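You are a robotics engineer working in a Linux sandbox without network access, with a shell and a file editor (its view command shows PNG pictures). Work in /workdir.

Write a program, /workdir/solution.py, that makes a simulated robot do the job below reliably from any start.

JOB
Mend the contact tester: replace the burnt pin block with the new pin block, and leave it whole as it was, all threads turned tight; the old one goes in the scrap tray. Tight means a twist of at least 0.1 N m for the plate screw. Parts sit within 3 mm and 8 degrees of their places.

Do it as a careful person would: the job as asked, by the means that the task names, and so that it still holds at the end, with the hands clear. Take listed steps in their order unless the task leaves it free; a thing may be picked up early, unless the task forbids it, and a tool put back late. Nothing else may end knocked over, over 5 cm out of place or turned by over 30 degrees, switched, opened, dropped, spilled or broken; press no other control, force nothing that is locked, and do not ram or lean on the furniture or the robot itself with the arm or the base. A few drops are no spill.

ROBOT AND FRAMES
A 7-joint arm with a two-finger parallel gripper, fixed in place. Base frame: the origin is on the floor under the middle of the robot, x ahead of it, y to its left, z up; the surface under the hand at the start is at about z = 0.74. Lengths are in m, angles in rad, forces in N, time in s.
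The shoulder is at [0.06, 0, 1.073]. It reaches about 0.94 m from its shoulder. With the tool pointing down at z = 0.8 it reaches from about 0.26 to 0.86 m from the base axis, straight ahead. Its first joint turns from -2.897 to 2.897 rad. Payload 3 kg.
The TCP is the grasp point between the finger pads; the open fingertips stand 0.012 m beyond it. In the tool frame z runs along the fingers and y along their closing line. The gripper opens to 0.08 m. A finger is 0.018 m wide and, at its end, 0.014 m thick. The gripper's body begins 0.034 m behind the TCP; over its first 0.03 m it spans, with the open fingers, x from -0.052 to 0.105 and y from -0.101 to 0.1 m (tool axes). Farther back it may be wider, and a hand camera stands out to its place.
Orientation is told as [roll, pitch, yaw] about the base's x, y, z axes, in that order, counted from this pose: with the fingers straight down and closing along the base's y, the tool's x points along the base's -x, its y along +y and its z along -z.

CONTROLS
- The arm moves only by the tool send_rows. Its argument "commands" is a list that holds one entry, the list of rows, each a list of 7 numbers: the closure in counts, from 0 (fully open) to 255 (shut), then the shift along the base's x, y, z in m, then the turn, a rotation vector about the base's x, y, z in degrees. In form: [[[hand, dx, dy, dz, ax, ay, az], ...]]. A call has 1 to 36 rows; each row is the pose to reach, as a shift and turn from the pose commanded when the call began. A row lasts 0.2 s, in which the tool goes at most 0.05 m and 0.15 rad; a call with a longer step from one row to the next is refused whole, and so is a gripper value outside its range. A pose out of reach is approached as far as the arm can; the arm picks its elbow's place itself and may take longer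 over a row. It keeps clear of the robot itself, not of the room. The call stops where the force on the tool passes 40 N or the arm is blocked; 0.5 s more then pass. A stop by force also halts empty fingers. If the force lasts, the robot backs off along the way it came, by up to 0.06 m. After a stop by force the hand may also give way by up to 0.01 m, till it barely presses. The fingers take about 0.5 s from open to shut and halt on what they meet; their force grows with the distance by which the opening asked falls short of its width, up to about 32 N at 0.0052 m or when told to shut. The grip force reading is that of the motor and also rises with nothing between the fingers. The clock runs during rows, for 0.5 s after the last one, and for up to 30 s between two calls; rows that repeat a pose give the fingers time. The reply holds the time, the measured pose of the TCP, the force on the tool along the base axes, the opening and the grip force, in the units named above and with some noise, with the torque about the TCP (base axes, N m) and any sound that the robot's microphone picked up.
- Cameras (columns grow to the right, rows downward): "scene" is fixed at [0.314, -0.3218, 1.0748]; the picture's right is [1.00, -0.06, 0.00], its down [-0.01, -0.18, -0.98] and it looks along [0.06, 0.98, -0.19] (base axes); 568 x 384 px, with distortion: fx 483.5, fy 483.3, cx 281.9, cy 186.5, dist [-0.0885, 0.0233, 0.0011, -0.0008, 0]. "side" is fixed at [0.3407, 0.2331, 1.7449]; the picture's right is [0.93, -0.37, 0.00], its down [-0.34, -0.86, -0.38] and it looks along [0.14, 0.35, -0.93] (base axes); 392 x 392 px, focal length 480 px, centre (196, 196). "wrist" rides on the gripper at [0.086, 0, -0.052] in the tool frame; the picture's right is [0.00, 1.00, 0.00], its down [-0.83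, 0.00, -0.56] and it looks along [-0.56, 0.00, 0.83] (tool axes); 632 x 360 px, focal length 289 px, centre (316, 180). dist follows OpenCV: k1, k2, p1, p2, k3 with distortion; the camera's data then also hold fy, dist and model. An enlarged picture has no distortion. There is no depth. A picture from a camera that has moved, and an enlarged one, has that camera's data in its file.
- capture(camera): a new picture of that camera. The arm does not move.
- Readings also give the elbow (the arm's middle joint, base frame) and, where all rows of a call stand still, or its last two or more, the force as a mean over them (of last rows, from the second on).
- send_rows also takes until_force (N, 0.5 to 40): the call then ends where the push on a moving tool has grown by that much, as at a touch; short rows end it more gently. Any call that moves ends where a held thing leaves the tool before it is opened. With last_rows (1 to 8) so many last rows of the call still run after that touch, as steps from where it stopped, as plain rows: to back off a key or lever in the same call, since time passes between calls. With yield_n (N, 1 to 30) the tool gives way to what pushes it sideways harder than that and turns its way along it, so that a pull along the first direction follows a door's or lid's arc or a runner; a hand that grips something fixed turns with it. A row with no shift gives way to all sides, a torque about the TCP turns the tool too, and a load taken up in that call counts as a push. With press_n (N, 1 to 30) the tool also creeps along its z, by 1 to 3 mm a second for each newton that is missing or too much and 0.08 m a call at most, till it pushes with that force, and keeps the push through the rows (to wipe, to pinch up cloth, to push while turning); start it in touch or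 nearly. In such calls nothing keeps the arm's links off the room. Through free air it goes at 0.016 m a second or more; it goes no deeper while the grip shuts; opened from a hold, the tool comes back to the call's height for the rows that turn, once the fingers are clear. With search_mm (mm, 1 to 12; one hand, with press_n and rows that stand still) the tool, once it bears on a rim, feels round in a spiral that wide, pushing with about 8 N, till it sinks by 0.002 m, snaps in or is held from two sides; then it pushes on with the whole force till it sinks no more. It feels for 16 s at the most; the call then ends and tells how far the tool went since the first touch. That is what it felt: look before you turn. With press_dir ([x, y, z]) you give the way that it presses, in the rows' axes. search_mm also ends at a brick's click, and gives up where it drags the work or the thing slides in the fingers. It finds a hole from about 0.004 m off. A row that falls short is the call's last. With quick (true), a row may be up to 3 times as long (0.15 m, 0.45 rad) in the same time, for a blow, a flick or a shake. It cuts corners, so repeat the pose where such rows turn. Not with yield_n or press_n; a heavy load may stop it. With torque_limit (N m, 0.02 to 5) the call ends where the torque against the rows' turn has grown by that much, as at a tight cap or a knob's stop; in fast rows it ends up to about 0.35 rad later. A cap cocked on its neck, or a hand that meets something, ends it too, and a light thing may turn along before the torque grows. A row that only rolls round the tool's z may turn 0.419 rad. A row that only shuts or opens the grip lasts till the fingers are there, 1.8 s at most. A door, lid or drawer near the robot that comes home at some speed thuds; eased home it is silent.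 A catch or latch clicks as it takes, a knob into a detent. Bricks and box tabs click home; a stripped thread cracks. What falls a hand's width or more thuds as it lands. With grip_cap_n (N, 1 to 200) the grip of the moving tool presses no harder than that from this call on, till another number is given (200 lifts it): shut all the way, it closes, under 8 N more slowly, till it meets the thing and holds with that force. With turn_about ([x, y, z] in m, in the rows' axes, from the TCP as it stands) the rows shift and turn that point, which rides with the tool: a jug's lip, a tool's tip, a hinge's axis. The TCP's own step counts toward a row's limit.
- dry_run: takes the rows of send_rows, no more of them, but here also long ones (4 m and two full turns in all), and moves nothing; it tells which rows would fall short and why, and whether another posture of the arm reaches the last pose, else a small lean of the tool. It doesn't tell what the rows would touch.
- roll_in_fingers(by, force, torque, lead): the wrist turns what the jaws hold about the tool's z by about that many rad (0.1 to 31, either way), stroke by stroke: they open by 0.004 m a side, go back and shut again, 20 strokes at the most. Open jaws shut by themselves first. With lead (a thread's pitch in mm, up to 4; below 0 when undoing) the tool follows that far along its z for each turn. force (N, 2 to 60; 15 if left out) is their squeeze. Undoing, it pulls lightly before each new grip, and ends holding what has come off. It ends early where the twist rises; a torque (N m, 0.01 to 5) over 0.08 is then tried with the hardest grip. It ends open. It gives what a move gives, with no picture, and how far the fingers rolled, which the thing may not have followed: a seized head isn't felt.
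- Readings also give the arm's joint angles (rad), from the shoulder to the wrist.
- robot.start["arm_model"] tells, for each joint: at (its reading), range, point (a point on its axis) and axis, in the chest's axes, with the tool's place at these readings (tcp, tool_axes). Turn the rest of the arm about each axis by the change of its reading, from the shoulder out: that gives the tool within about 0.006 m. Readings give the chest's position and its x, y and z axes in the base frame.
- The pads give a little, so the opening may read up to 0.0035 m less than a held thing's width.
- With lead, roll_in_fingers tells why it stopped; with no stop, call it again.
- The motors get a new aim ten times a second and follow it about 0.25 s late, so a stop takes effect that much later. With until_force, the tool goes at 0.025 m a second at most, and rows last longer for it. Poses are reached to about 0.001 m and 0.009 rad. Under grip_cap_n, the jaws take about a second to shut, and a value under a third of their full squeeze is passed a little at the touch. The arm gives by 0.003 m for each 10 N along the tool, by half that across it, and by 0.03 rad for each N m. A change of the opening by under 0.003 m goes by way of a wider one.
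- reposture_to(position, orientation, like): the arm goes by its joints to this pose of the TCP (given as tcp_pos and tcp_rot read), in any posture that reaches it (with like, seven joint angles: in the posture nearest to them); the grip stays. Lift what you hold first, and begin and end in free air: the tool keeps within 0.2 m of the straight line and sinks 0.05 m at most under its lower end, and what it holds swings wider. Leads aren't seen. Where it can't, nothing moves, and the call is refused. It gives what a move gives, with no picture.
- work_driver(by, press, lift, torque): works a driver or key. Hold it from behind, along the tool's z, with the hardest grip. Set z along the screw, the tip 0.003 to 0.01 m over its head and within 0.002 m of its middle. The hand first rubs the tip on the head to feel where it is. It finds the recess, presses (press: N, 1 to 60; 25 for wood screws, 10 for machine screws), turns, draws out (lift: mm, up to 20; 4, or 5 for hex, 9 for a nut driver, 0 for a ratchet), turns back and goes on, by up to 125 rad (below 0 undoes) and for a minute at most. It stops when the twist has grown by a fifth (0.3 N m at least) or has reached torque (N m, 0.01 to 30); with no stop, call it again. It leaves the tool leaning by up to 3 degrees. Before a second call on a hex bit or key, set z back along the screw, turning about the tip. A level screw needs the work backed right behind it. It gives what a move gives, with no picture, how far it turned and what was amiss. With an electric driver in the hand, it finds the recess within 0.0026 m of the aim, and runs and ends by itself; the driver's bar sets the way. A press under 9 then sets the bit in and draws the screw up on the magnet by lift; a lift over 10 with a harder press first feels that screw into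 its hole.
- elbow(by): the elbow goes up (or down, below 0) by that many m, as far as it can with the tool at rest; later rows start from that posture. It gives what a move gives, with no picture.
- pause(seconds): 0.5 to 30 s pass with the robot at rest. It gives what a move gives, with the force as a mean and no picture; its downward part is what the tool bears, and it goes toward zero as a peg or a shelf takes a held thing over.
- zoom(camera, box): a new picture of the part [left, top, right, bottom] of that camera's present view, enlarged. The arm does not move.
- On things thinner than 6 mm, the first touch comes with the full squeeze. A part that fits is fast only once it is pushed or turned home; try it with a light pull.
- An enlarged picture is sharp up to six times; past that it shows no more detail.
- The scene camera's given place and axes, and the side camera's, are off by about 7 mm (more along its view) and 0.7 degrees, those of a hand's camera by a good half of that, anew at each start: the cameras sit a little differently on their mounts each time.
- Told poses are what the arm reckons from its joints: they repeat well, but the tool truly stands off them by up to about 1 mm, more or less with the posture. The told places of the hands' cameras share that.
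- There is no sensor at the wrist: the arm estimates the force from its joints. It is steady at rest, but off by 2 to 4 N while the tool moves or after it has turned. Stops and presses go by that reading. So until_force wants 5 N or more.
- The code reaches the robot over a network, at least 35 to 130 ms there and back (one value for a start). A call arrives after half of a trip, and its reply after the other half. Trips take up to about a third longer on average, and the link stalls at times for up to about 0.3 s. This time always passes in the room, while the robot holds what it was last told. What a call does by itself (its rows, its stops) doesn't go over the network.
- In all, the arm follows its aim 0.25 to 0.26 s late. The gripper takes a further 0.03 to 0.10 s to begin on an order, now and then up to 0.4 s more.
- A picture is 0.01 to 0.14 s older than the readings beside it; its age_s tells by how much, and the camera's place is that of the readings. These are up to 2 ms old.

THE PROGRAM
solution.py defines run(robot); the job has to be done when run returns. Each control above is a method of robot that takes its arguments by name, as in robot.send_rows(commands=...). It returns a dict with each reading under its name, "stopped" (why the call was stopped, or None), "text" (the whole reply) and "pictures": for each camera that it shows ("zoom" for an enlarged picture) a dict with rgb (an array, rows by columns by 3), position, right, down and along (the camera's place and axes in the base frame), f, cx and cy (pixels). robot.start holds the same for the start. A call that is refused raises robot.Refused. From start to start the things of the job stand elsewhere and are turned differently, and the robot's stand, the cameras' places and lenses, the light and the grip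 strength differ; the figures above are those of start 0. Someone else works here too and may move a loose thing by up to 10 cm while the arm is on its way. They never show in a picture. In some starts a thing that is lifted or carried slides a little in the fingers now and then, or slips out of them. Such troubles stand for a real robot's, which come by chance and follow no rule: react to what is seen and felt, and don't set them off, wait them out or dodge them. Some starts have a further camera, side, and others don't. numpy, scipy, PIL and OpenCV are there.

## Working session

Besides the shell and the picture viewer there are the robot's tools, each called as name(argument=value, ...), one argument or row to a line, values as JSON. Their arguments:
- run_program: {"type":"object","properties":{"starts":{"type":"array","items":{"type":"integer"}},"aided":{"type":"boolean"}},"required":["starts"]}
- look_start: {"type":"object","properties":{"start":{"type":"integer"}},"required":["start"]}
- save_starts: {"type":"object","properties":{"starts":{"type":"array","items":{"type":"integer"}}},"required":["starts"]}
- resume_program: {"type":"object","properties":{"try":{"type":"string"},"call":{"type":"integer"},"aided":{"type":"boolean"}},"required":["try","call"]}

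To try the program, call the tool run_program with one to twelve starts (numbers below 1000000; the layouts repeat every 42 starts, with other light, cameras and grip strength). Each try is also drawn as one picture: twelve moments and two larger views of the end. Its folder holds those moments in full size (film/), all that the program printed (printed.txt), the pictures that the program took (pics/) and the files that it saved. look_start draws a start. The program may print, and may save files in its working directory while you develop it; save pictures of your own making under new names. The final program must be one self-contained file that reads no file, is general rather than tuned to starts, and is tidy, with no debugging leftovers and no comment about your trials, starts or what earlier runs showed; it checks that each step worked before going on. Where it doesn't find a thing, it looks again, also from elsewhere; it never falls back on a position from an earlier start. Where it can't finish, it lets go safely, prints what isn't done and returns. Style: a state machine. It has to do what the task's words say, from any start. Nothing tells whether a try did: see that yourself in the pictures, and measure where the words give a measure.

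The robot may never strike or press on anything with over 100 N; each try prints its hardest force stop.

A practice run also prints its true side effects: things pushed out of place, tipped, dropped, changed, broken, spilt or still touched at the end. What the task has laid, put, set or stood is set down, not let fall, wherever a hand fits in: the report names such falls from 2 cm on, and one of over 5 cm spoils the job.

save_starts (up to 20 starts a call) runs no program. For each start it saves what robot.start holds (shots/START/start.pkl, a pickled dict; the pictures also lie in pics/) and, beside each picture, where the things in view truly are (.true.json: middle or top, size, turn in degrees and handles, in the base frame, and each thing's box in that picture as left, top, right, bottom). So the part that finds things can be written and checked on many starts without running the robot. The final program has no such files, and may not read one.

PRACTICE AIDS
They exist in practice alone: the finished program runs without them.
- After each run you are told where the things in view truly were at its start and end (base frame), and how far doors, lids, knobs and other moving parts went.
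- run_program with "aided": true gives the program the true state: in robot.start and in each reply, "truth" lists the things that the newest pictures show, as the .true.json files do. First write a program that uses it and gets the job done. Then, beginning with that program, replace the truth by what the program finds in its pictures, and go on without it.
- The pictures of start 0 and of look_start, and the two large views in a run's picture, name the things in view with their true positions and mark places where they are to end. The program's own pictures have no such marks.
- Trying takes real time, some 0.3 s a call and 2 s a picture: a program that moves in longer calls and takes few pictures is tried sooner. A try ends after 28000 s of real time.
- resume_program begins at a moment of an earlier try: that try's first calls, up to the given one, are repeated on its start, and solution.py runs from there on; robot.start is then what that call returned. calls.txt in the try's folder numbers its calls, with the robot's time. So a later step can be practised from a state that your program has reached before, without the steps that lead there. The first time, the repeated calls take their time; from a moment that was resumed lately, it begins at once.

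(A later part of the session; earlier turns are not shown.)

```bash
cd /workdir && cat src/50_scene.py src/60_pilot.py src/65_lookout.py
```

```text
# ---------------------------------------------------------------- the scene

LIKELY, SURE = 0.3, 0.52
ON_TABLE = slack(4, 4, yaw=5)
Fit = namedtuple("Fit", "support pose")
NO_FIT = Fit(0.0, None)


def best_of(fits):
    return max([NO_FIT, *fits], key=lambda entry: entry.support)


class Scene:
    """Where the things are, as the pictures tell it."""

    def __init__(self):
        self.base = Thing("tester", BASE)
        self.nest = Thing("nest plate", NEST, "blue", 360, NEST_GRASPS)
        self.keeper = Thing("keeper plate", KEEPER, None, 360, KEEPER_GRASPS, (UPRIGHT, ON_END))
        self.spacers = [Thing(f"{which} spacer", SPACER, "gold", 1, SPACER_GRASPS, (UPRIGHT, ON_END))
                        for which in ("first", "second")]
        self.burnt, self.fresh = (Thing(f"{which} pin block", BLOCK, None, 180, BLOCK_GRASPS,
                                        (UPRIGHT, ON_SIDE, ON_END), mark=PINS) for which in ("burnt", "new"))
        self.screw = Thing("fallen screw", SCREW, None, 1, SCREW_GRASPS, [turn(x=79 * DEG)], core=(0, 0, 10))
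        self.tray = Thing("scrap tray", TRAY, "red", 180, core=(0, 0, 12))
        self.driver = Thing("electric driver", DRIVER, "red", 90, DRIVER_GRASPS, (ON_SIDE, UPRIGHT))
        self.rack = Thing("driver rack", RACK, "brown")
        self.stand = Thing("screw stand", STAND, period=180)
        self.leaflet = Thing("leaflet", LEAFLET, rests=[turn(x=60.5 * DEG)], core=(0, 30, 0))
        self.things = [self.base, self.nest, self.keeper, *self.spacers, self.burnt, self.fresh, self.screw,
                       self.tray, self.driver, self.rack, self.stand, self.leaflet]
        self.seats = {part: shift(x * MM, 0, z * MM) for part, x, z in [
            (self.nest, 0, NEST_Z), (self.keeper, 0, KEEPER_Z),
            (self.spacers[0], POST_X, SPACER_Z), (self.spacers[1], -POST_X, SPACER_Z),
            (self.burnt, POCKET_X, POCKET_Z), (self.fresh, POCKET_X, POCKET_Z)]}

    def set_tester(self, pose):
        self.base.pose = pose
        for part in (self.nest, self.keeper, *self.spacers, self.burnt):
            part.pose = pose @ self.seats[part]

    @property
    def bench(self):
        """A frame at the tester's foot, with x leading away from the robot."""
        outward = bearing_of(place_of(self.base.pose))
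        return flat(*place_of(self.base.pose), outward + wrap(yaw_of(self.base.pose) + 90 * DEG - outward, np.pi))

    def bodies(self, *but):
        return [(thing.shape, thing.pose) for thing in self.things if thing.pose is not None and thing not in but]

    def room(self, points, *but):
        """How far each point is from the table or the nearest thing, up to 0.05 m."""
        room = np.minimum(points[:, 2] - TABLE, 0.05)
        low, high = points.min(0) - 0.05, points.max(0) + 0.05
        for shape, pose in self.bodies(*but):
            corners = apply(pose, shape.corners)
            if (corners.min(0) < high).all() and (corners.max(0) > low).all():
                local = apply(inv(pose), points)
                near = np.flatnonzero(((local > shape.low - 0.05) & (local < shape.high + 0.05)).all(1))
                if len(near):
                    room[near] = np.minimum(room[near], shape.distance(local[near]))
        return room

    def clutter(self, view, *but):
        """The pixels near edges that no known thing accounts for."""
        known = view.covered([*self.bodies(*but), (view.fingers, view.tool)], 4 * MM)
        stray = view.edges & (view.gradient[0] > 2.5 + 3 * view.grain) & ~known
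        rows, columns = np.nonzero(stray)
        places = apply(inv(self.bench), view.cast(np.column_stack([columns, rows]), TABLE))
        stray[rows, columns] = (np.abs(places[:, :2]) < [0.36, 0.5]).all(1)
        return cv2.dilate(stray.astype(np.uint8), np.ones((7, 7), np.uint8)) > 0

    def best_fit(self, view, thing, poses, offsets, step, freedom, pivot=None):
        """The best fit among some poses, each tried at offsets that lie a step apart."""
        screens, fits = self.bodies(thing), []
        for pose in view.search(thing.shape, poses, offsets, step, screens)[:4]:
            reach = 3 + step * view.focal / norm(apply(pose, thing.core) - place_of(view.pose))
            pose = fit([view], thing.shape, pose, freedom, screens, pivot, np.geomspace(reach, 2, 4))
            fits.append(Fit(view.support(thing.shape, pose, screens), pose))
        return best_of(fits)

    def find(self, view, thing, freedom=ON_TABLE):
        """Looks for a thing all over a picture. Gives the likely fits, the best first."""
        if thing.colour:
            mask = view.coloured(thing.colour) & ~view.covered(self.lookalikes(thing), 3 * MM)
            mask = cv2.morphologyEx(mask.astype(np.uint8), cv2.MORPH_CLOSE, np.ones((7, 7), np.uint8))
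        else:
            mask = self.clutter(view, thing)
        patches = sorted(blobs(mask, 40), key=lambda patch: -(view.crispness[view.index(patch)] ** 2).sum())
        fits = []
        for patch, rest in product(patches[:5], thing.rests):
            core = apply(rest, thing.core)
            radius = norm((apply(rest, thing.shape.corners) - core)[:, :2]).max()
            places = view.cast(patch, TABLE + core[2])
            middle, half = (places.max(0) + places.min(0)) / 2, np.ptp(places, axis=0)[:2] / 2
            if not 0.2 * radius < norm(half) < 0.1 + 2 * radius:
                continue
            step = np.clip(radius / 12, 2 * MM, 10 * MM)
            yaws = np.arange(0, thing.period if tilt_of(rest) < DEG else 2 * np.pi, 7.5 * DEG)
            poses = [flat(*middle, yaw) @ shift(*-core) @ rest for yaw in yaws]
            offsets = grid(*(0.5 * radius + np.maximum(half - 0.7 * radius, 0)), step)
            fits.append(self.best_fit(view, thing, poses, offsets, step, freedom))
        fits = [entry for entry in fits if entry.support > LIKELY and not self.overlaps(thing, entry.pose)]
        return sorted(fits, key=lambda entry: -entry.support)

    def gaps(self, thing, pose):
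        """How far from the other things each point of a thing would be."""
        points = apply(pose, thing.shape.skin(8 * MM))
        return np.min([np.ones(len(points)), *(shape.distance(apply(inv(at), points))
                                               for shape, at in self.bodies(thing))], axis=0)

    def overlaps(self, thing, pose):
        return (self.gaps(thing, pose) < -1.5 * MM).mean() > 0.1

    def is_possible(self, thing, pose):
        return thing.lowest(pose) > TABLE - 12 * MM and not self.overlaps(thing, pose)

    def lookalikes(self, thing):
        """The known things that may show the same colour as this one."""
        return [(other.shape, other.pose) for other in self.things if other is not thing and other.pose is not None
                and (other.colour == thing.colour or other in (self.leaflet, self.rack) and thing.colour != "red")]

    def refind(self, view, thing, pose):
        """Looks for a thing near a pose, at the same height and lean."""
        round_ = thing.period <= DEG and tilt_of(pose) < 10 * DEG
        poses = [swung(pose, apply(pose, thing.core), yaw) for yaw in spread(0 if round_ else 9 * DEG, 3 * DEG)]
        return self.best_fit(view, thing, poses, grid(9 * MM, 9 * MM, 1.5 * MM), 1.5 * MM,
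                             slack(4, 4) if round_ else ON_TABLE)

    def joint_fit(self, views, thing, pose, reaches=(8, 6, 4, 3, 2)):
        """Fits a thing to several pictures at once, free to move every way."""
        screens = self.bodies(thing)
        pose = fit(views, thing.shape, pose, slack(3, 3, 3, 6, 6, 6), screens, shift(*apply(pose, thing.core)), reaches)
        return Fit(np.mean(sorted(view.support(thing.shape, pose, screens) for view in views)[-2:]), pose)

    def right_way_round(self, views, thing, pose):
        """Of the poses that look much alike, the fit that the details bear out; upright if in doubt."""
        def merit(found):
            screens = [*self.bodies(thing), (thing.shape, found.pose)]
            detail = np.mean([view.support(thing.mark, found.pose, screens) for view in views]) if thing.mark else 0
            return found.support + detail + self.is_possible(thing, found.pose) + 0.08 * found.pose[2, 2]

        found = self.joint_fit(views, thing, pose, (16, 12, 8, 6, 4, 3, 2))
        return max([found, *(self.joint_fit(views, thing, other) for other in thing.reversals(found.pose))], key=merit)


class Hunt:
    """Looks for a fallen thing in any pose, by breeding guesses that match several pictures."""

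    def __init__(self, scene, views, thing):
        self.scene, self.views, self.thing = scene, views, thing
        self.random = np.random.default_rng(0)
        self.rims = self.random.permutation(thing.shape.rims)[:110]
        self.inside = thing.core + self.random.uniform(-0.35, 0.35, (12, 3)) * np.diff(thing.shape.hulls[0])[::2]
        self.distances = [view.distance_to(view.edges & ~view.traced(scene.bodies(thing))) for view in views]
        self.tones = [view.coloured(thing.colour) & ~view.covered(scene.lookalikes(thing), 0)
                      for view in views] if thing.colour else None

    def score(self, turns, places, leeway):
        point, tangent, one, two, radius = np.split(self.rims, [3, 6, 9, 12], axis=1)
        matrices, total = turns.as_matrix(), 0.0
        backs = matrices.transpose(0, 2, 1)
        points = (point + radius * unit(one + two) - self.thing.core) @ backs + places[:, None]
        ahead = points + MM * tangent @ backs
        for number, view in enumerate(self.views):
            sight = place_of(view.pose) - places
            local = (sight[:, None] @ matrices)[:, 0]
            pixels = view.project(points)
            along = view.project(ahead) - pixels
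            faces = (local @ one.T > 0).astype(int) + (local @ two.T > 0)
            weight = (faces == 1) + 0.5 * (faces == 2) * (radius[:, 0] < 1.5 * MM)
            distance = self.distances[number][(direction_of(along[..., ::-1] * [-1, 1]), *view.index(pixels))]
            near = np.clip(1 - distance / (1.5 + leeway * view.focal / norm(sight))[:, None], 0, 1)
            total += (near * weight * view.shows(pixels)).sum(1) / (weight.sum(1) + 1)
            if self.tones:
                inside = (self.inside - self.thing.core) @ backs + places[:, None]
                total += 0.3 * self.tones[number][view.index(view.project(inside))].mean(1)
        return total

    def guesses(self, centre, span, count):
        """Poses about a centre in which the thing would lie on something."""
        thing, random = self.thing, self.random
        places = centre + random.uniform([-span, -span, -0.04], [span, span, 0.03 + thing.shape.radius], (count, 3))
        room = self.scene.room(places, thing)
        places = places[(room > 0) & (room < 0.7 * thing.shape.radius)]
        rests = np.array(thing.rests)[random.integers(len(thing.rests), size=len(places)), :3, :3]
        turned = Rotation.from_rotvec(random.uniform(-np.pi, np.pi, places.shape) * [0, 0, 1])
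        leaning = Rotation.from_rotvec(random.laplace(0, 10 * DEG, places.shape))
        return leaning * turned * Rotation.from_matrix(rests), places

    def run(self, centre, span):
        size = self.thing.shape.radius
        leeways = np.geomspace(3 * MM + size / 6, MM, 10)
        turns, places = self.guesses(centre, span, 60000)
        scores = np.concatenate([self.score(turns[some], places[some], leeways[0])
                                 for some in np.array_split(np.arange(len(places)), 10)])
        for leeway, count in zip(leeways, np.geomspace(1000, 25, len(leeways)).astype(int)):
            brood = 6000 // count
            parents = np.repeat(np.argsort(-scores)[:count], brood)
            steps = self.random.normal(0, leeway / 2, (len(parents), 6)) * self.random.uniform(0, 1, (len(parents), 1))
            steps[::brood] = 0
            turns, places = Rotation.from_rotvec(2 * steps[:, 3:] / size) * turns[parents], places[parents] + steps[:, :3]
            scores = self.score(turns, places, leeway)
            best = scores.reshape(-1, brood).argmax(1) + np.arange(0, len(parents), brood)
            turns, places, scores = turns[best], places[best], scores[best]
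        poses = [shift(*places[best]) @ turn(*turns[best].as_rotvec()) @ shift(*-self.thing.core)
                 for best in np.argsort(-scores)[:10]]
        fits = [self.scene.joint_fit(self.views, self.thing, pose) for pose in poses]
        return best_of(found for found in fits if self.scene.is_possible(self.thing, found.pose))


# ---------------------------------------------------------------- keeping clear

HOVER = 0.06
# A manner in which the open fingers come round a thing: their play, the room round them in mm, its
# cost, and how far aside they come down, so that in shutting they sweep the thing along the table.
Manner = namedtuple("Manner", "play room cost aside")
CENTRED = [Manner(14 * MM, 5, 0.0, 0), Manner(8 * MM, 2.5, 0.6, 0), Manner(5 * MM, 0.5, 1.8, 0)]
SWEEPING = [Manner((8 + 2 * abs(aside)) * MM, 1.5, 1.5, aside * MM) for aside in (12, -12, 24, -24)]


class Pilot:
    """Chooses hand poses and ways between them that are in reach and touch nothing."""

    MARGIN = 12 * MM

    def __init__(self, scene, arm):
        self.scene, self.arm = scene, arm

    def clearance(self, pose, opening, room, *but):
        points, need = hand_spheres(round(opening / MM), room)
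        return (self.scene.room(apply(pose, points), *but) - need).min()

    def leeway(self, pose, opening, *but):
        """The clearance of the hand together with what it holds."""
        held = self.arm.held
        least = self.clearance(pose, opening, 1, held)
        if held:
            least = min(least, self.scene.room(apply(pose @ self.arm.hold, held.shape.skin(6 * MM)), held, *but).min())
        return least

    def can_lower(self, pose, opening, room, *but):
        """Whether the hand can come straight down to a pose."""
        return (all(in_reach(raised(pose, height), 2 * MM) for height in (0, HOVER))
                and all(self.clearance(raised(pose, HOVER * share), opening, room, *but) > -0.5 * MM
                        for share in (0, 0.3, 0.6, 1)))

    def can_close(self, pose, width, thing):
        return self.clearance(pose, width + 2 * MM, 0, thing) > 0

    @staticmethod
    def strain(pose):
        """The cost of a hand pose: a turned wrist counts a little, a stretched arm more."""
        twist = hand_yaw(pose) - bearing_of(place_of(pose))
        return 0.12 * abs(twist - 15 * DEG) + sum(0.3 * (not in_reach(pose, spare * MM)) for spare in (8, 16))

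    def release_cost(self, thing, pose, width):
        for play, room, cost, _ in CENTRED if self.can_close(pose, width, thing) else ():
            if self.can_lower(pose, width + play, room, thing):
                return cost / 2 + self.strain(pose), width + play
        return np.inf, None

    def choose_goal(self, thing, grasp, width, goals):
        """The cost, the index and the opening to let go with, for the best of the goals."""
        best = np.inf, None, None
        for index, (cost, goal) in enumerate(goals):
            if cost + self.strain(goal @ grasp) < best[0]:
                extra, opening = self.release_cost(thing, goal @ grasp, width)
                if cost + extra < best[0]:
                    best = cost + extra, index, opening
        return best

    def options(self, thing, pose):
        """The ways to come at a thing from above, the cheapest first: cost, grasp, width and manner."""
        slides = thing.lowest(pose) < TABLE + 3 * MM
        options = [(cost + manner.cost + self.strain(pose @ grasp), grasp @ shift(y=manner.aside), width, manner)
                   for cost, grasp, width in thing.grasps if tilt_of(pose @ grasp @ DOWN) < 50 * DEG
                   for manner in CENTRED + SWEEPING * bool(slides) if width + manner.play < WIDEST + MM]
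        return sorted(options, key=lambda option: option[0])

    def serves(self, thing, hand, width, manner, *but):
        return self.can_lower(hand, width + manner.play, manner.room, *but) and self.can_close(hand, width, thing)

    def can_take(self, thing, pose):
        """Whether the fingers could get at a thing that lay in this pose."""
        return any(self.serves(thing, pose @ grasp, width, manner, thing)
                   for _, grasp, width, manner in self.options(thing, pose))

    def choose_grasp(self, thing, goals):
        """The grasp, its width and the opening to come with that best serve one of the goals."""
        least, best = np.inf, None
        for cost, grasp, width, manner in self.options(thing, thing.pose):
            if cost + min(extra for extra, _ in goals) >= least:
                break
            if self.serves(thing, thing.pose @ grasp, width, manner):
                cost += self.choose_goal(thing, thing.centred(grasp), width, goals)[0]
                if cost < least:
                    least, best = cost, (grasp, width, width + manner.play)
        if best is None:
            raise Awkward(thing)
        return best

    def passable(self, waypoints, opening):
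        """Whether a route is clear; near its ends it may be as tight as they are."""
        ends = [(place_of(end), self.leeway(end, opening) - 1.5 * MM) for end in (waypoints[0], waypoints[-1])]
        poses = []
        for start, end in zip(waypoints, waypoints[1:]):
            count = steps_between(start, end, 12 * MM, 6 * DEG)
            poses += between(start, end, np.arange(1, count + 1) / count)
        return all(map(in_reach, poses[2:])) and all(
            self.leeway(pose, opening) > min(self.MARGIN, *(leeway + 0.1 * norm((place_of(pose) - place)[:2])
                                                            for place, leeway in ends))
            for pose in poses)

    def travel(self, goal, gap=None):
        """Goes to a pose by the shortest clear route; an empty hand arrives opened to the gap."""
        arm = self.arm
        if gap is not None:
            arm.gap = min(arm.gap, gap)
        opening = arm.opening if arm.held else arm.gap
        if arm.miss(goal) > 2 * MM:
            route = next((route for route in self.routes(goal) if self.passable([arm.pose, *route], opening)), None)
            if route is None or self.leeway(goal, opening) < -0.5 * MM:
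                raise Setback("there is no clear way for the hand")
            arm.follow(route, 0.1 if arm.held else 0.18)
        if gap is not None and gap > arm.gap:
            arm.grip(gap)

    def routes(self, goal):
        yield [goal]
        start = self.arm.pose
        for height, back in sorted(product((0, 0.025, 0.05, 0.09, 0.14, 0.2, 0.27), (0, 0.04, 0.1, 0.2)), key=sum):
            top = max(start[2, 3], goal[2, 3]) + height
            corners = [drawn_in(raised(end, top - end[2, 3]), back) for end in (start, goal)
                       if back or top > end[2, 3]]
            yield [*corners, goal]

    def vantage(self, pose, opening):
        """A pose to look from: the one given, drawn in and raised as far as it needs."""
        for back, height in sorted(product(np.arange(0, 0.2, 0.015), np.arange(0, 0.2, 0.03)), key=sum):
            moved = drawn_in(raised(pose, height), back)
            if in_reach(moved, 8 * MM) and self.leeway(moved, opening) > self.MARGIN:
                return moved
        raise Setback("there is no place to look from")


# ---------------------------------------------------------------- looking for things

NARROW = 2 * MM
# Places to look from, in the bench's frame: x, y, z, the yaw and the pitch, and the fingers' gap.
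FRONT = (-0.2, 0, 0.43, 0, 10, WIDEST)
BACK = (-0.14, 0, 0.43, 0, 30, NARROW)
OVERVIEWS = (BACK, FRONT, (0, -0.1, 0.38, 90, 25, NARROW), (-0.16, 0.25, 0.38, 0, 22, NARROW),
             (-0.18, -0.25, 0.4, 0, 22, NARROW), (0, 0.12, 0.38, -75, 25, NARROW))


class Lookout:
    """Takes the camera to where it can see what is needed."""

    def __init__(self, scene, arm, eye, pilot):
        self.scene, self.arm, self.eye, self.pilot = scene, arm, eye, pilot

    def go(self, pose, gap):
        held = self.arm.held
        self.pilot.travel(self.pilot.vantage(pose, self.arm.opening if held else gap), None if held else gap)

    def overview(self, x, y, z, yaw, pitch, gap):
        self.go(self.scene.bench @ camera_pose((x, y, z), yaw * DEG, pitch * DEG), gap)
        return self.eye.wide()

    def face(self, place, yaw, pitch, distance):
        """Points the camera at a place."""
        pose = camera_pose(place, yaw, pitch)
        sight = camera_pose(place, yaw, pitch - 4 * DEG) @ CAMERA
        self.go(shift(*-distance * sight[:3, 2]) @ pose, WIDEST)

    def confirm(self, thing, pose):
        """Takes a close look at where a thing should be. Tells whether it is there."""
        view = self.eye.close(thing.box(20 * MM, pose))
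        found = self.scene.refind(view, thing, pose)
        if found.support > SURE:
            thing.pose = found.pose
        return found.support > SURE

    def views_round(self, place, span, distance):
        """Pictures of a place from three sides."""
        views = []
        for yaw in (-50 * DEG, 30 * DEG, 120 * DEG):
            self.face(place, yaw_of(self.scene.bench) + yaw, 32 * DEG, distance)
            views.append(self.eye.close(place + np.array(list(product((-span, span), repeat=3))) * [1, 1, 0.5]))
        return views

    def measure(self, thing, pose):
        """Measures a loose part's pose in full, starting from a guess. Tells whether it is there."""
        size = thing.shape.radius
        views = self.views_round(apply(pose, thing.core), size + 10 * MM, 0.15 + size)
        support, pose = self.scene.right_way_round(views, thing, pose)
        if support < SURE or not self.scene.is_possible(thing, pose):
            return False
        thing.pose = pose @ turn(z=np.arctan2(-pose[2, 0], pose[2, 1])) if thing.period <= DEG else pose
        return True

    def hunt(self, thing, centre, span):
        found = Hunt(self.scene, self.views_round(centre, span, min(0.3, 0.14 + 2 * span)), thing).run(centre, span)
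        return found.support > LIKELY and self.measure(thing, found.pose)

    def spot(self, thing, view):
        for found in self.scene.find(view, thing)[:3]:
            if self.confirm(thing, found.pose) and (not thing.grasps or self.measure(thing, thing.pose)):
                return True
            thing.pose = None
        return False

    def search(self, thing):
        """Looks for a thing round its last place or from here, then from one place after another."""
        thing.lose()
        if thing.grasps and thing.last_place is not None:
            near = self.hunt(thing, np.array([*thing.last_place[:2], TABLE + 0.04]), 0.1 + thing.shape.radius / 2)
        else:
            near = self.spot(thing, self.eye.wide())
        if not (near or any(self.spot(thing, self.overview(*place)) for place in OVERVIEWS)):
            raise Setback(f"the {thing.name} is not to be seen")

    def know(self, *things):
        for thing in things:
            if thing is not None and thing.pose is None:
                self.search(thing)

    def still_there(self, thing):
        """Locates a thing anew. Tells whether it was about where it was thought to be."""
        before = thing.pose
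        if before is None or not self.confirm(thing, before):
            self.search(thing)
        if before is None:
            return False
        turned = yaw_of(inv(before) @ thing.pose)
        alike = thing.pose @ turn(z=wrap(turned, thing.period) - turned)
        if norm(thing.box(0, alike) - thing.box(0, before)).max() > 8 * MM:
            return False
        thing.pose = alike
        return True

    def check_hold(self):
        """Measures how the held thing sits in the fingers."""
        arm, thing = self.arm, self.arm.held
        view = self.eye.close(thing.box(12 * MM))
        freedom, screens = slack(1, 0.2, 1, 0.2, 1.5, 0.2), self.scene.bodies(thing)
        near = fit([view], thing.shape, thing.pose, freedom, screens, arm.pose)
        pitches = spread(21 * DEG, np.clip(2 * MM / thing.shape.radius, DEG, 3 * DEG))
        offsets = grid(12 * MM, 12 * MM, MM)[:, [0, 2, 1]] @ arm.pose[:3, :3].T
        found = best_of([Fit(view.support(thing.shape, near, screens) + 0.06, near), self.scene.best_fit(
            view, thing, [arm.pose @ turn(y=pitch) @ arm.hold for pitch in pitches], offsets, MM, freedom, arm.pose)])
        if found.support > LIKELY:
            arm.hold, thing.pose = inv(arm.pose) @ found.pose, found.pose

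    def free_spots(self, thing):
        """Goals on bare table, near where the thing is now. A small thing let go of aslant rocks to rest."""
        scene = self.scene
        view = self.overview(*FRONT)
        taken = scene.clutter(view) | (norm(chroma(view.rgb) - view.tint) > 0.15)
        ground = grid(*(thing.shape.high[:2] + 25 * MM), 4 * MM)
        places = apply(scene.bench, grid(0.08, 0.3, 0.02) - [0.19, 0, 0])
        spots = []
        for place in sorted(places, key=lambda place: norm(place - place_of(thing.pose))):
            pose = flat(*place[:2], TABLE, yaw_of(scene.base.pose))
            pixels = view.project(apply(pose, ground))
            if view.shows(pixels).all() and not taken[view.index(pixels)].any() and scene.gaps(thing, pose).min() > 0.045:
                spots.append(pose)
                if len(spots) == 4:
                    break
        if not spots:
            raise Setback(f"there is no free place for the {thing.name}")
        small = thing.shape.radius < 0.05
        yaws = np.arange(0, 2 * np.pi, np.pi / 4 if small else np.pi)
        rests = thing.rests + [thing.resting(turn(*axis)) for axis in np.eye(2) * 25 * DEG if small]
        goals = [(0.05 * rank + 3 * tilt_of(rest), spot @ turn(z=yaw) @ rest)
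                 for rest, (rank, spot), yaw in product(sorted(rests, key=tilt_of), enumerate(spots), yaws)]
        # What stays lying is best set upright later if its top points to the left.
        return [(cost + 1 - goal[:3, 2] @ scene.bench[:3, 1], goal) for cost, goal in goals]

    def screw_head(self, side, pitch, offsets, freedom):
        """How far a screw's head is from its seat, as seen at a pitch; None if it is at none of the offsets."""
        seat = self.scene.base.pose @ shift(side * POST_X * MM, 0, SCREW_Z * MM)
        head = Thing("screw head", HEAD, period=1)
        for yaw in (0, 30 * DEG):
            self.face(place_of(seat), yaw_of(self.scene.bench) + yaw, pitch, 0.16)
            view = self.eye.close(head.box(15 * MM, seat))
            found = self.scene.best_fit(view, head, [seat], offsets, 0.25 * MM, freedom)
            if found.support > LIKELY:
                return place_of(found.pose) - place_of(seat)
        return None

    def screw_lift(self, side):
        """How far a screw's head stands above the nest plate."""
        offset = self.screw_head(side, 60 * DEG, np.outer(np.arange(-1, 11, 0.25), [0, 0, MM]), slack(0.15, 0.15, 1))
        if offset is None:
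            raise Setback("a plate screw is not to be seen")
        return offset[2]

    def screw_stray(self, side):
        """How far aside a loose screw's head stands; infinite if the screw is gone."""
        offsets = grid(9 * MM, 9 * MM, 0.5 * MM) + [0, 0, SCREW_TRAVEL * MM]
        offset = self.screw_head(side, 15 * DEG, offsets, slack(1, 1))
        return np.inf if offset is None else norm(offset[:2])
```

```bash
cd /workdir && cat src/70_handler.py src/80_driver.py
```

```text
# ---------------------------------------------------------------- picking and placing

class Handler:
    """Takes things up and sets them down. Goals are (cost, pose) pairs; the cheapest is preferred."""

    def __init__(self, scene, arm, pilot, lookout):
        self.scene, self.arm, self.pilot, self.lookout = scene, arm, pilot, lookout
        self.width = None

    def take(self, thing, goals):
        self.seize(thing, goals)
        self.lift(HOVER, level=tilt_of(thing.pose) < 25 * DEG)

    def seize(self, thing, goals):
        """Takes hold of a thing in a way that suits one of the goals."""
        for _ in range(4):
            grasp, width, opening = self.pilot.choose_grasp(thing, goals)
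            self.pilot.travel(raised(thing.pose @ grasp, HOVER), opening)
            if self.lookout.still_there(thing):
                self.close_on(thing, grasp, width, opening)
                return
        raise Setback(f"the {thing.name} does not stay in one place")

    def close_on(self, thing, grasp, width, opening):
        arm, target = self.arm, thing.pose @ grasp
        self.pilot.travel(raised(target, HOVER), opening)
        if not arm.feel(target) and arm.miss(target) > 2.5 * MM:
            raise Setback(f"the fingers met something on their way to the {thing.name}")
        arm.grip(width - 7 * MM)
        if not width - 4 * MM < arm.opening < width + 2 * MM:
            arm.grip(opening)
            raise Setback(f"the fingers did not close on the {thing.name}")
        error = inv(arm.pose) @ target
        arm.held, self.width = thing, width
        arm.hold = shift(error[0, 3], 0, error[2, 3]) @ turn(y=rotvec(error)[1]) @ inv(thing.centred(grasp))

    def lift(self, height, level=False):
        """Lifts the hand; on the way it can set the held thing level."""
        arm, top = self.arm, raised(self.arm.aim, height)
        if level:
            even = flat(*place_of(top @ arm.hold), yaw_of(arm.held.pose)) @ inv(arm.hold)
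            top = even if in_reach(even) else top
        force, loose = 14 if arm.held else 22, between(arm.aim, top, [min(1, 3 * MM / height)])[0]
        if not (arm.feel(loose, force) and arm.feel(top, force, creep=0)):
            raise Setback("something holds the hand down")

    def bring(self, site, goals):
        """Carries the held thing to over one of the goals, which are given in the site's frame."""
        arm = self.arm
        # Fingertips that have slid down past its foot have to let go of it a little higher.
        goals = goals + [(cost + 3, raised(goal, 2 * MM)) for cost, goal in goals]
        for _ in range(4):
            frame = np.eye(4) if site is None else site.pose
            _, index, opening = self.pilot.choose_goal(arm.held, inv(arm.hold), self.width,
                                                       [(cost, frame @ goal) for cost, goal in goals])
            if index is None:
                raise Setback(f"the hand cannot bring the {arm.held.name} to its place")
            self.pilot.travel(raised(frame @ goals[index][1] @ inv(arm.hold), HOVER))
            if site in (None, self.scene.base):
                return frame @ goals[index][1], opening
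            if self.lookout.still_there(site):
                return site.pose @ goals[index][1], opening
        raise Setback(f"the {site.name} does not stay in one place")

    def lower(self, goal, depth):
        """Lowers the held thing to a goal; over the last depth it slides onto or into something."""
        arm = self.arm
        for x, y in [(0, 0), (1.2, 0), (-1.2, 0), (0, 1.2), (0, -1.2)]:
            self.lookout.check_hold()
            hand = goal @ inv(arm.hold)
            hand = shift(*apply(turn(z=hand_yaw(hand)), [x * MM, y * MM, 0])) @ hand
            above = raised(hand, depth + 4 * MM)
            self.pilot.travel(raised(hand, max(arm.pose[2, 3], above[2, 3]) - hand[2, 3]))
            if arm.feel(above, creep=0):
                arm.settle(above)
                if self.sink(hand, depth):
                    return
            self.lift(max(above[2, 3] - arm.pose[2, 3], 0) + 6 * MM)
        raise Setback(f"the {arm.held.name} does not go down to its place")

    def sink(self, hand, depth):
        """Goes down to a pose, past any snags in small circles. Tells whether it got there."""
        arm, end = self.arm, raised(hand, -1.5 * MM)
        arm.feel(end, 8, creep=depth + 8 * MM)
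        left, before = arm.pose[2, 3] - hand[2, 3], np.inf
        while 1.8 * MM < left < min(before - MM, depth + MM):
            turns = enumerate(np.arange(left, 0, -0.4 * MM))
            arm.send([shift(*apply(turn(z=row * 60 * DEG), (MM, 0, height))) @ hand for row, height in turns],
                     until_force=15)
            arm.feel(end, 8, creep=depth + 8 * MM)
            left, before = arm.pose[2, 3] - hand[2, 3], left
        return left < (1.8 if depth else 3) * MM

    def rock(self, thing, poses):
        """Takes a thing through some poses close by, and sets it down in the last one."""
        self.seize(thing, [(0.0, poses[-1])])
        for pose in poses[:-1]:
            self.arm.feel(pose @ inv(self.arm.hold), 12, creep=10 * MM)
        self.sink(poses[-1] @ inv(self.arm.hold), 5 * MM)
        self.let_go(self.width + 14 * MM)

    def let_go(self, opening):
        self.arm.held = None
        self.arm.grip(opening)
        self.lift(HOVER)

    def put(self, thing, site, goals, depth):
        """Moves a thing to one of the goals, which it gives back."""
        self.lookout.know(site, thing)
        if self.arm.held is not thing:
            self.take(thing, [(cost, goal if site is None else site.pose @ goal) for cost, goal in goals])
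        goal, opening = self.bring(site, goals)
        self.lower(goal, depth)
        self.let_go(opening)
        return goal

    def move(self, thing, site, goals, depth=0.0):
        """Moves a thing to one of the goals. Tells whether it is then seen to lie there."""
        thing.pose = goal = self.put(thing, site, goals, depth)
        return self.lookout.still_there(thing) and (not depth or norm(place_of(thing.pose) - place_of(goal)) < 2.5 * MM)

    def park(self, thing):
        """Moves a thing to a free place on the table. Tells whether it is then seen to lie there."""
        self.lookout.know(thing)
        return self.move(thing, None, self.lookout.free_spots(thing))

    def unload(self):
        """Sets the held thing, if there is one, down on whatever is under it."""
        arm = self.arm
        if arm.held:
            arm.feel(raised(arm.pose, TABLE - arm.held.lowest(arm.held.pose)), 8, creep=0.1)
            self.let_go(self.width + 8 * MM)


# ---------------------------------------------------------------- the electric driver

class Screwdriver:
    """Works the electric driver, which runs while it is pressed down.

    A bar through its nose sets the way it turns: with the red end pushed in it undoes, with the
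    green end pushed in it drives in. The green end points along the driver's x.
    """

    TOUCH, RUN = 5, 12
    TIGHT, STALLS = 0.2, 3
    RECESS, SEATED = 2.6 * MM, 2.5 * MM
    DEPTH = (RACK_TOP - RACK_FLOOR) * MM

    def __init__(self, scene, arm, eye, pilot, lookout, handler):
        self.scene, self.arm, self.eye = scene, arm, eye
        self.pilot, self.lookout, self.handler = pilot, lookout, handler
        self.thing = scene.driver
        self.bar_out = self.first_yaw = None

    def upright(self, yaw):
        return flat(*apply(self.scene.rack.pose, (0, 0, RACK_FLOOR * MM)), yaw)

    def outward(self):
        """The yaw, square to the rack, at which the red end faces the robot."""
        rack = self.scene.rack.pose
        return bearing_of(place_of(rack)) + wrap(yaw_of(rack) - bearing_of(place_of(rack)), np.pi / 2)

    def locate(self):
        """Measures how the driver stands in its rack, and which end of its bar stands out."""
        scene, thing, views = self.scene, self.thing, []
        for yaw in (30 * DEG, -30 * DEG):
            self.lookout.face(apply(thing.pose, (0, 0, 0.125)), self.outward() + yaw, 58 * DEG, 0.25)
            views.append(self.eye.wide())
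        rack = best_of(scene.refind(view, scene.rack, scene.rack.pose) for view in views)
        if rack.support < SURE:
            raise Setback("the driver rack is not where it was")
        scene.rack.pose = fit(views, RACK, rack.pose, ON_TABLE, scene.bodies(scene.rack))
        pivot = shift(*apply(scene.rack.pose, (0, 0, 0.04)))
        freedom = slack(1.5, 1.5, 0.3, 2, 2, 4)
        poses = [pivot @ turn(*lean) @ inv(pivot) @ self.upright(yaw_of(thing.pose))
                 for lean in grid(5 * DEG, 5 * DEG, DEG)]
        for yaws in ([0], spread(45 * DEG, 5 * DEG)):
            found = scene.best_fit(views[-1], thing, [pose @ turn(z=yaw) for pose, yaw in product(poses, yaws)],
                                   np.zeros((1, 3)), 3 * MM, freedom, pivot)
            if found.support > SURE + 0.15:
                break
        if found.support < SURE:
            thing.lose()
            raise Setback("the electric driver is not in its rack")
        thing.pose = fit(views, DRIVER, found.pose, freedom, scene.bodies(thing), pivot, (12, 8, 5, 3, 2))
        self.read_bar(views)
        if self.first_yaw is None:
            self.first_yaw = yaw_of(thing.pose)

    def read_bar(self, views):
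        thing = self.thing
        away = thing.pose @ turn(z=np.pi / 2 * round(wrap(self.outward() - yaw_of(thing.pose)) / (np.pi / 2)))
        self.bar_out = None
        if abs(wrap(yaw_of(away) - self.outward())) > 15 * DEG:
            return
        inner, outer = (np.median([chroma(view.rgb[view.index(view.project(apply(away, (-x * MM, y * MM, BAR_Z * MM))))])
                                   for view, y in product(views, (-1, 0, 1))], axis=0)[0] - self.eye.tint[0]
                        for x in (BAR_IN - 1, BAR_OUT - 1))
        if -0.35 < inner < 0.6:
            thing.pose = away @ turn(z=np.pi / 2)
        else:
            near, far = ("red", "green") if inner > 0 else ("green", "red")
            thing.pose = away if near == "red" else away @ turn(z=np.pi)
            self.bar_out = near if outer / inner > 0.65 else far

    def in_rack(self, yaw):
        """Goals in the rack; the nearer to the yaw, the cheaper."""
        return [(8 * abs(short), self.upright(yaw + short)) for short in sorted(spread(np.pi, 7.5 * DEG), key=abs)]

    def grip(self, goals):
        grasp, width, opening = self.pilot.choose_grasp(self.thing, goals)
        self.handler.close_on(self.thing, grasp, width, opening + 10 * MM)

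    def choose(self, goals):
        index = self.pilot.choose_goal(self.thing, inv(self.arm.hold), self.handler.width, goals)[1]
        if index is None:
            raise Setback("the hand cannot bring the electric driver to its place")
        return goals[index][1]

    def set_down(self, yaw):
        """With the shaft in the rack, turns the driver toward a yaw as far as it can and lets go."""
        arm, goal = self.arm, self.choose(self.in_rack(yaw))
        for pose in (self.upright(yaw_of(self.thing.pose)), goal):
            if not arm.feel(raised(pose, 6 * MM) @ inv(arm.hold), 12, creep=0):
                raise Setback("the electric driver catches in its rack")
        arm.feel(raised(goal, 0.5 * MM) @ inv(arm.hold), 8, creep=7 * MM)
        arm.send([raised(arm.pose, MM)] * 2)
        self.handler.let_go(WIDEST)

    def turn_to(self, yaw):
        """Turns the driver in its rack, in as many strokes as the arm's reach calls for."""
        self.put_back(yaw)
        for _ in range(8):
            self.locate()
            if abs(wrap(yaw_of(self.thing.pose) - yaw)) < 9 * DEG:
                return
            self.grip(self.in_rack(yaw))
            self.set_down(yaw)
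        raise Setback("the electric driver does not stay turned in its rack")

    def push_in(self, colour):
        """Pushes one end of the bar in with the shut fingers."""
        for reach in (31, 29, 29, None):
            self.turn_to(self.outward() + (colour == "green") * np.pi)
            if self.bar_out not in (colour, None):
                return
            if reach is None:
                raise Setback(f"the {colour} end of the driver's bar does not go in")
            yaw = yaw_of(self.thing.pose) + (colour == "green") * np.pi
            frame = self.upright(yaw)
            _, y, z = apply(inv(frame) @ self.thing.pose, (0, 0, (BAR_Z - 1) * MM))
            away, near, home = (frame @ hand_pose((-x * MM, y, z), 0, 55 * DEG) for x in (75, 56, reach))
            self.pilot.travel(away, 0.0)
            self.arm.settle(near)
            self.arm.feel(home, 8, creep=12 * MM)
            self.arm.follow([away], 0.05)

    def over_screw(self, side):
        """Goals with the tip on the head of a tight screw."""
        head = apply(self.scene.base.pose, (side * POST_X * MM, 0, (SCREW_Z + SCREW_HEAD) * MM))
        return [(0.0, flat(*head, yaw)) for yaw in self.outward() + spread(np.pi, 15 * DEG)]

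    def take(self, colour):
        """Takes the driver out of its rack, with that end of its bar pushed in."""
        if self.arm.held is not self.thing:
            self.push_in(colour)
            self.grip([(0.0, raised(self.thing.pose, 0.02))])
        if self.in_hole():
            start = raised(self.upright(yaw_of(self.thing.pose)), 6 * MM)
            if not self.arm.feel(start @ inv(self.arm.hold), 12):
                raise Setback("the electric driver catches in its rack")
            self.handler.lift(self.DEPTH + 8 * MM)

    def in_hole(self):
        tip = apply(inv(self.scene.rack.pose), place_of(self.thing.pose))
        return norm(tip[:2]) < 10 * MM and tip[2] < (RACK_TOP - 10) * MM and tilt_of(self.thing.pose) < 12 * DEG

    def put_back(self, yaw):
        """Stands the driver in its rack, wherever it is now."""
        arm, thing = self.arm, self.thing
        self.lookout.know(thing)
        if not self.in_hole():
            goals = [(0.0, raised(goal, 0.02)) for _, goal in self.in_rack(yaw)]
            if arm.held is not thing:
                self.handler.take(thing, goals)
            goal = self.choose(goals)
            self.pilot.travel(raised(goal, HOVER) @ inv(arm.hold))
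            self.handler.lower(raised(goal, self.DEPTH - 0.035), 0.015)
        if arm.held is thing:
            self.set_down(yaw)

    def engage(self, side, lift, attempt):
        """Sets the bit on a screw; later attempts try round the first. Gives the tight head's top."""
        arm = self.arm
        x, y = [(0, 0), (0, 0), (1.5, 0), (-1.5, 0), (0, 1.5), (0, -1.5)][attempt % 6]
        goal = self.choose(self.over_screw(side)) @ shift(x * MM, y * MM)
        self.pilot.travel(raised(goal, 0.025) @ inv(arm.hold))
        self.lookout.check_hold()
        arm.settle(raised(goal, (SCREW_TRAVEL + 4) * MM) @ inv(arm.hold))
        arm.feel(raised(goal, lift + MM) @ inv(arm.hold), 8, creep=10 * MM)
        arm.press(self.TOUCH, 6)
        return goal

    def tip_height(self, goal):
        """How far the screw's head stands up, if the bit is in its recess."""
        return self.thing.pose[2, 3] - goal[2, 3] + self.RECESS

    def ease_off(self):
        self.arm.send([raised(self.arm.aim, 4 * MM)] * 2)

    def undo(self, side, lift, attempt):
        arm, goal = self.arm, self.engage(side, lift, attempt)
        heights = [self.tip_height(goal)]
        while len(heights) < 12 and (len(heights) < 3 or abs(heights[-1] - heights[-2]) > 0.15 * MM):
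            arm.press(self.RUN, 5)
            heights.append(self.tip_height(goal))
        self.ease_off()
        self.handler.lift(5 * MM)
        arm.follow([drawn_in(raised(arm.pose, MM), 12 * MM)], 0.02)
        self.handler.lift(15 * MM)
        if heights[-1] < (SCREW_TRAVEL - 2) * MM:
            raise Setback("the screw did not come up")

    def drive(self, start):
        """Runs the driver for 4 s, turning along a little to feel the twist. Tells whether it ran freely."""
        aim, tip = self.arm.aim, place_of(self.thing.pose)
        start, yaw = raised(start, aim[2, 3] - start[2, 3]), yaw_of(aim @ inv(start))
        return self.arm.send([swung(start, tip, yaw - 0.1 * DEG * row) for row in range(1, 21)],
                             press_n=self.RUN, press_dir=[0, 0, -1], torque_limit=self.TIGHT)

    def tighten(self, side, lift, attempt):
        """Drives a screw down till it stalls the driver time and again, with the twist of a tight screw."""
        goal = self.engage(side, lift, attempt)
        start, height, stalls = self.arm.aim, self.tip_height(goal), 0
        for _ in range(6 + self.STALLS):
            stalled = not self.drive(start)
            before, height = height, self.tip_height(goal)
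            stalls += stalled and height < self.SEATED
            if stalls == self.STALLS or not stalled and height > max(self.SEATED, before - MM):
                break
        self.ease_off()
        self.handler.lift(25 * MM)
        if stalls < self.STALLS:
            raise Setback("the screw did not come tight" if height < self.SEATED else "the screw did not go down")


class Rake:
    """Uses the held driver's tip to push a part that the fingers cannot get at."""

    def __init__(self, scene, arm, pilot, handler):
        self.scene, self.arm, self.pilot, self.handler = scene, arm, pilot, handler

    def ways_out(self, part, frame):
        """Shifts along a frame's axes after which the part could be taken, the short ones first."""
        for way in sorted(grid(0.08, 0.08, 0.01), key=lambda way: np.abs(way).sum())[1:]:
            pose = shift(*frame[:3, :3] @ way) @ part.pose
            if self.scene.gaps(part, pose).min() > 6 * MM and self.pilot.can_take(part, pose):
                yield way

    def strokes(self, part):
        """Pushes toward open ground, each as the tip's start and the part's travel."""
        middle, size = part.middle(), max(part.shape.radius, 20 * MM)
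        level = next(axis for axis in part.pose[:3, :3].T if abs(axis[2]) < 0.6)
        frame = flat(*middle[:2], part.lowest(part.pose) + 4 * MM, np.arctan2(level[1], level[0]))
        half = np.abs(apply(inv(frame), part.box(0))).max(0)
        holes = [apply(part.pose, (*hole, part.core[2])) for hole in sorted(part.shape.holes, key=norm)
                 if abs(part.pose[2, 2]) > 0.6]
        for way in self.ways_out(part, frame):
            for leg in sorted(np.diag(np.clip(way, -size, size))[way != 0], key=norm, reverse=True):
                travel = frame[:3, :3] @ leg
                if all(self.scene.gaps(part, shift(*travel * share) @ part.pose).min() > 0 for share in (0.3, 0.6, 1)):
                    for start in [apply(frame, -unit(leg) * (half + 7 * MM)), *holes]:
                        yield start, travel

    def hand_for(self, part, tip, travel):
        """A hand pose from which the tip can make a stroke, if there is one."""
        for lean, yaw in product(np.arange(0, 35, 10) * DEG, spread(np.pi, 30 * DEG)):
            hand = flat(*tip, bearing_of(tip)) @ turn(y=-lean) @ turn(z=yaw) @ inv(self.arm.hold)
            poses = [raised(shift(*travel * share) @ hand, height) for share, height in product((0, 0.5, 1), (0, HOVER))]
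            if all(in_reach(pose, 10 * MM) and self.pilot.leeway(pose, self.arm.opening, part) > MM for pose in poses):
                return hand
        return None

    def push(self, part):
        arm = self.arm
        for tip, travel in self.strokes(part):
            stroke = travel + 4 * MM * unit(travel)
            hand = self.hand_for(part, tip, stroke)
            if hand is not None:
                self.pilot.travel(raised(hand, HOVER))
                arm.feel(hand, 8, creep=25 * MM)
                part.pose = shift(*travel) @ part.pose
                arm.feel(shift(*stroke) @ arm.aim, 10, creep=20 * MM)
                self.handler.lift(HOVER)
                return
        raise Setback(f"there is no way to get at the {part.name}")
```

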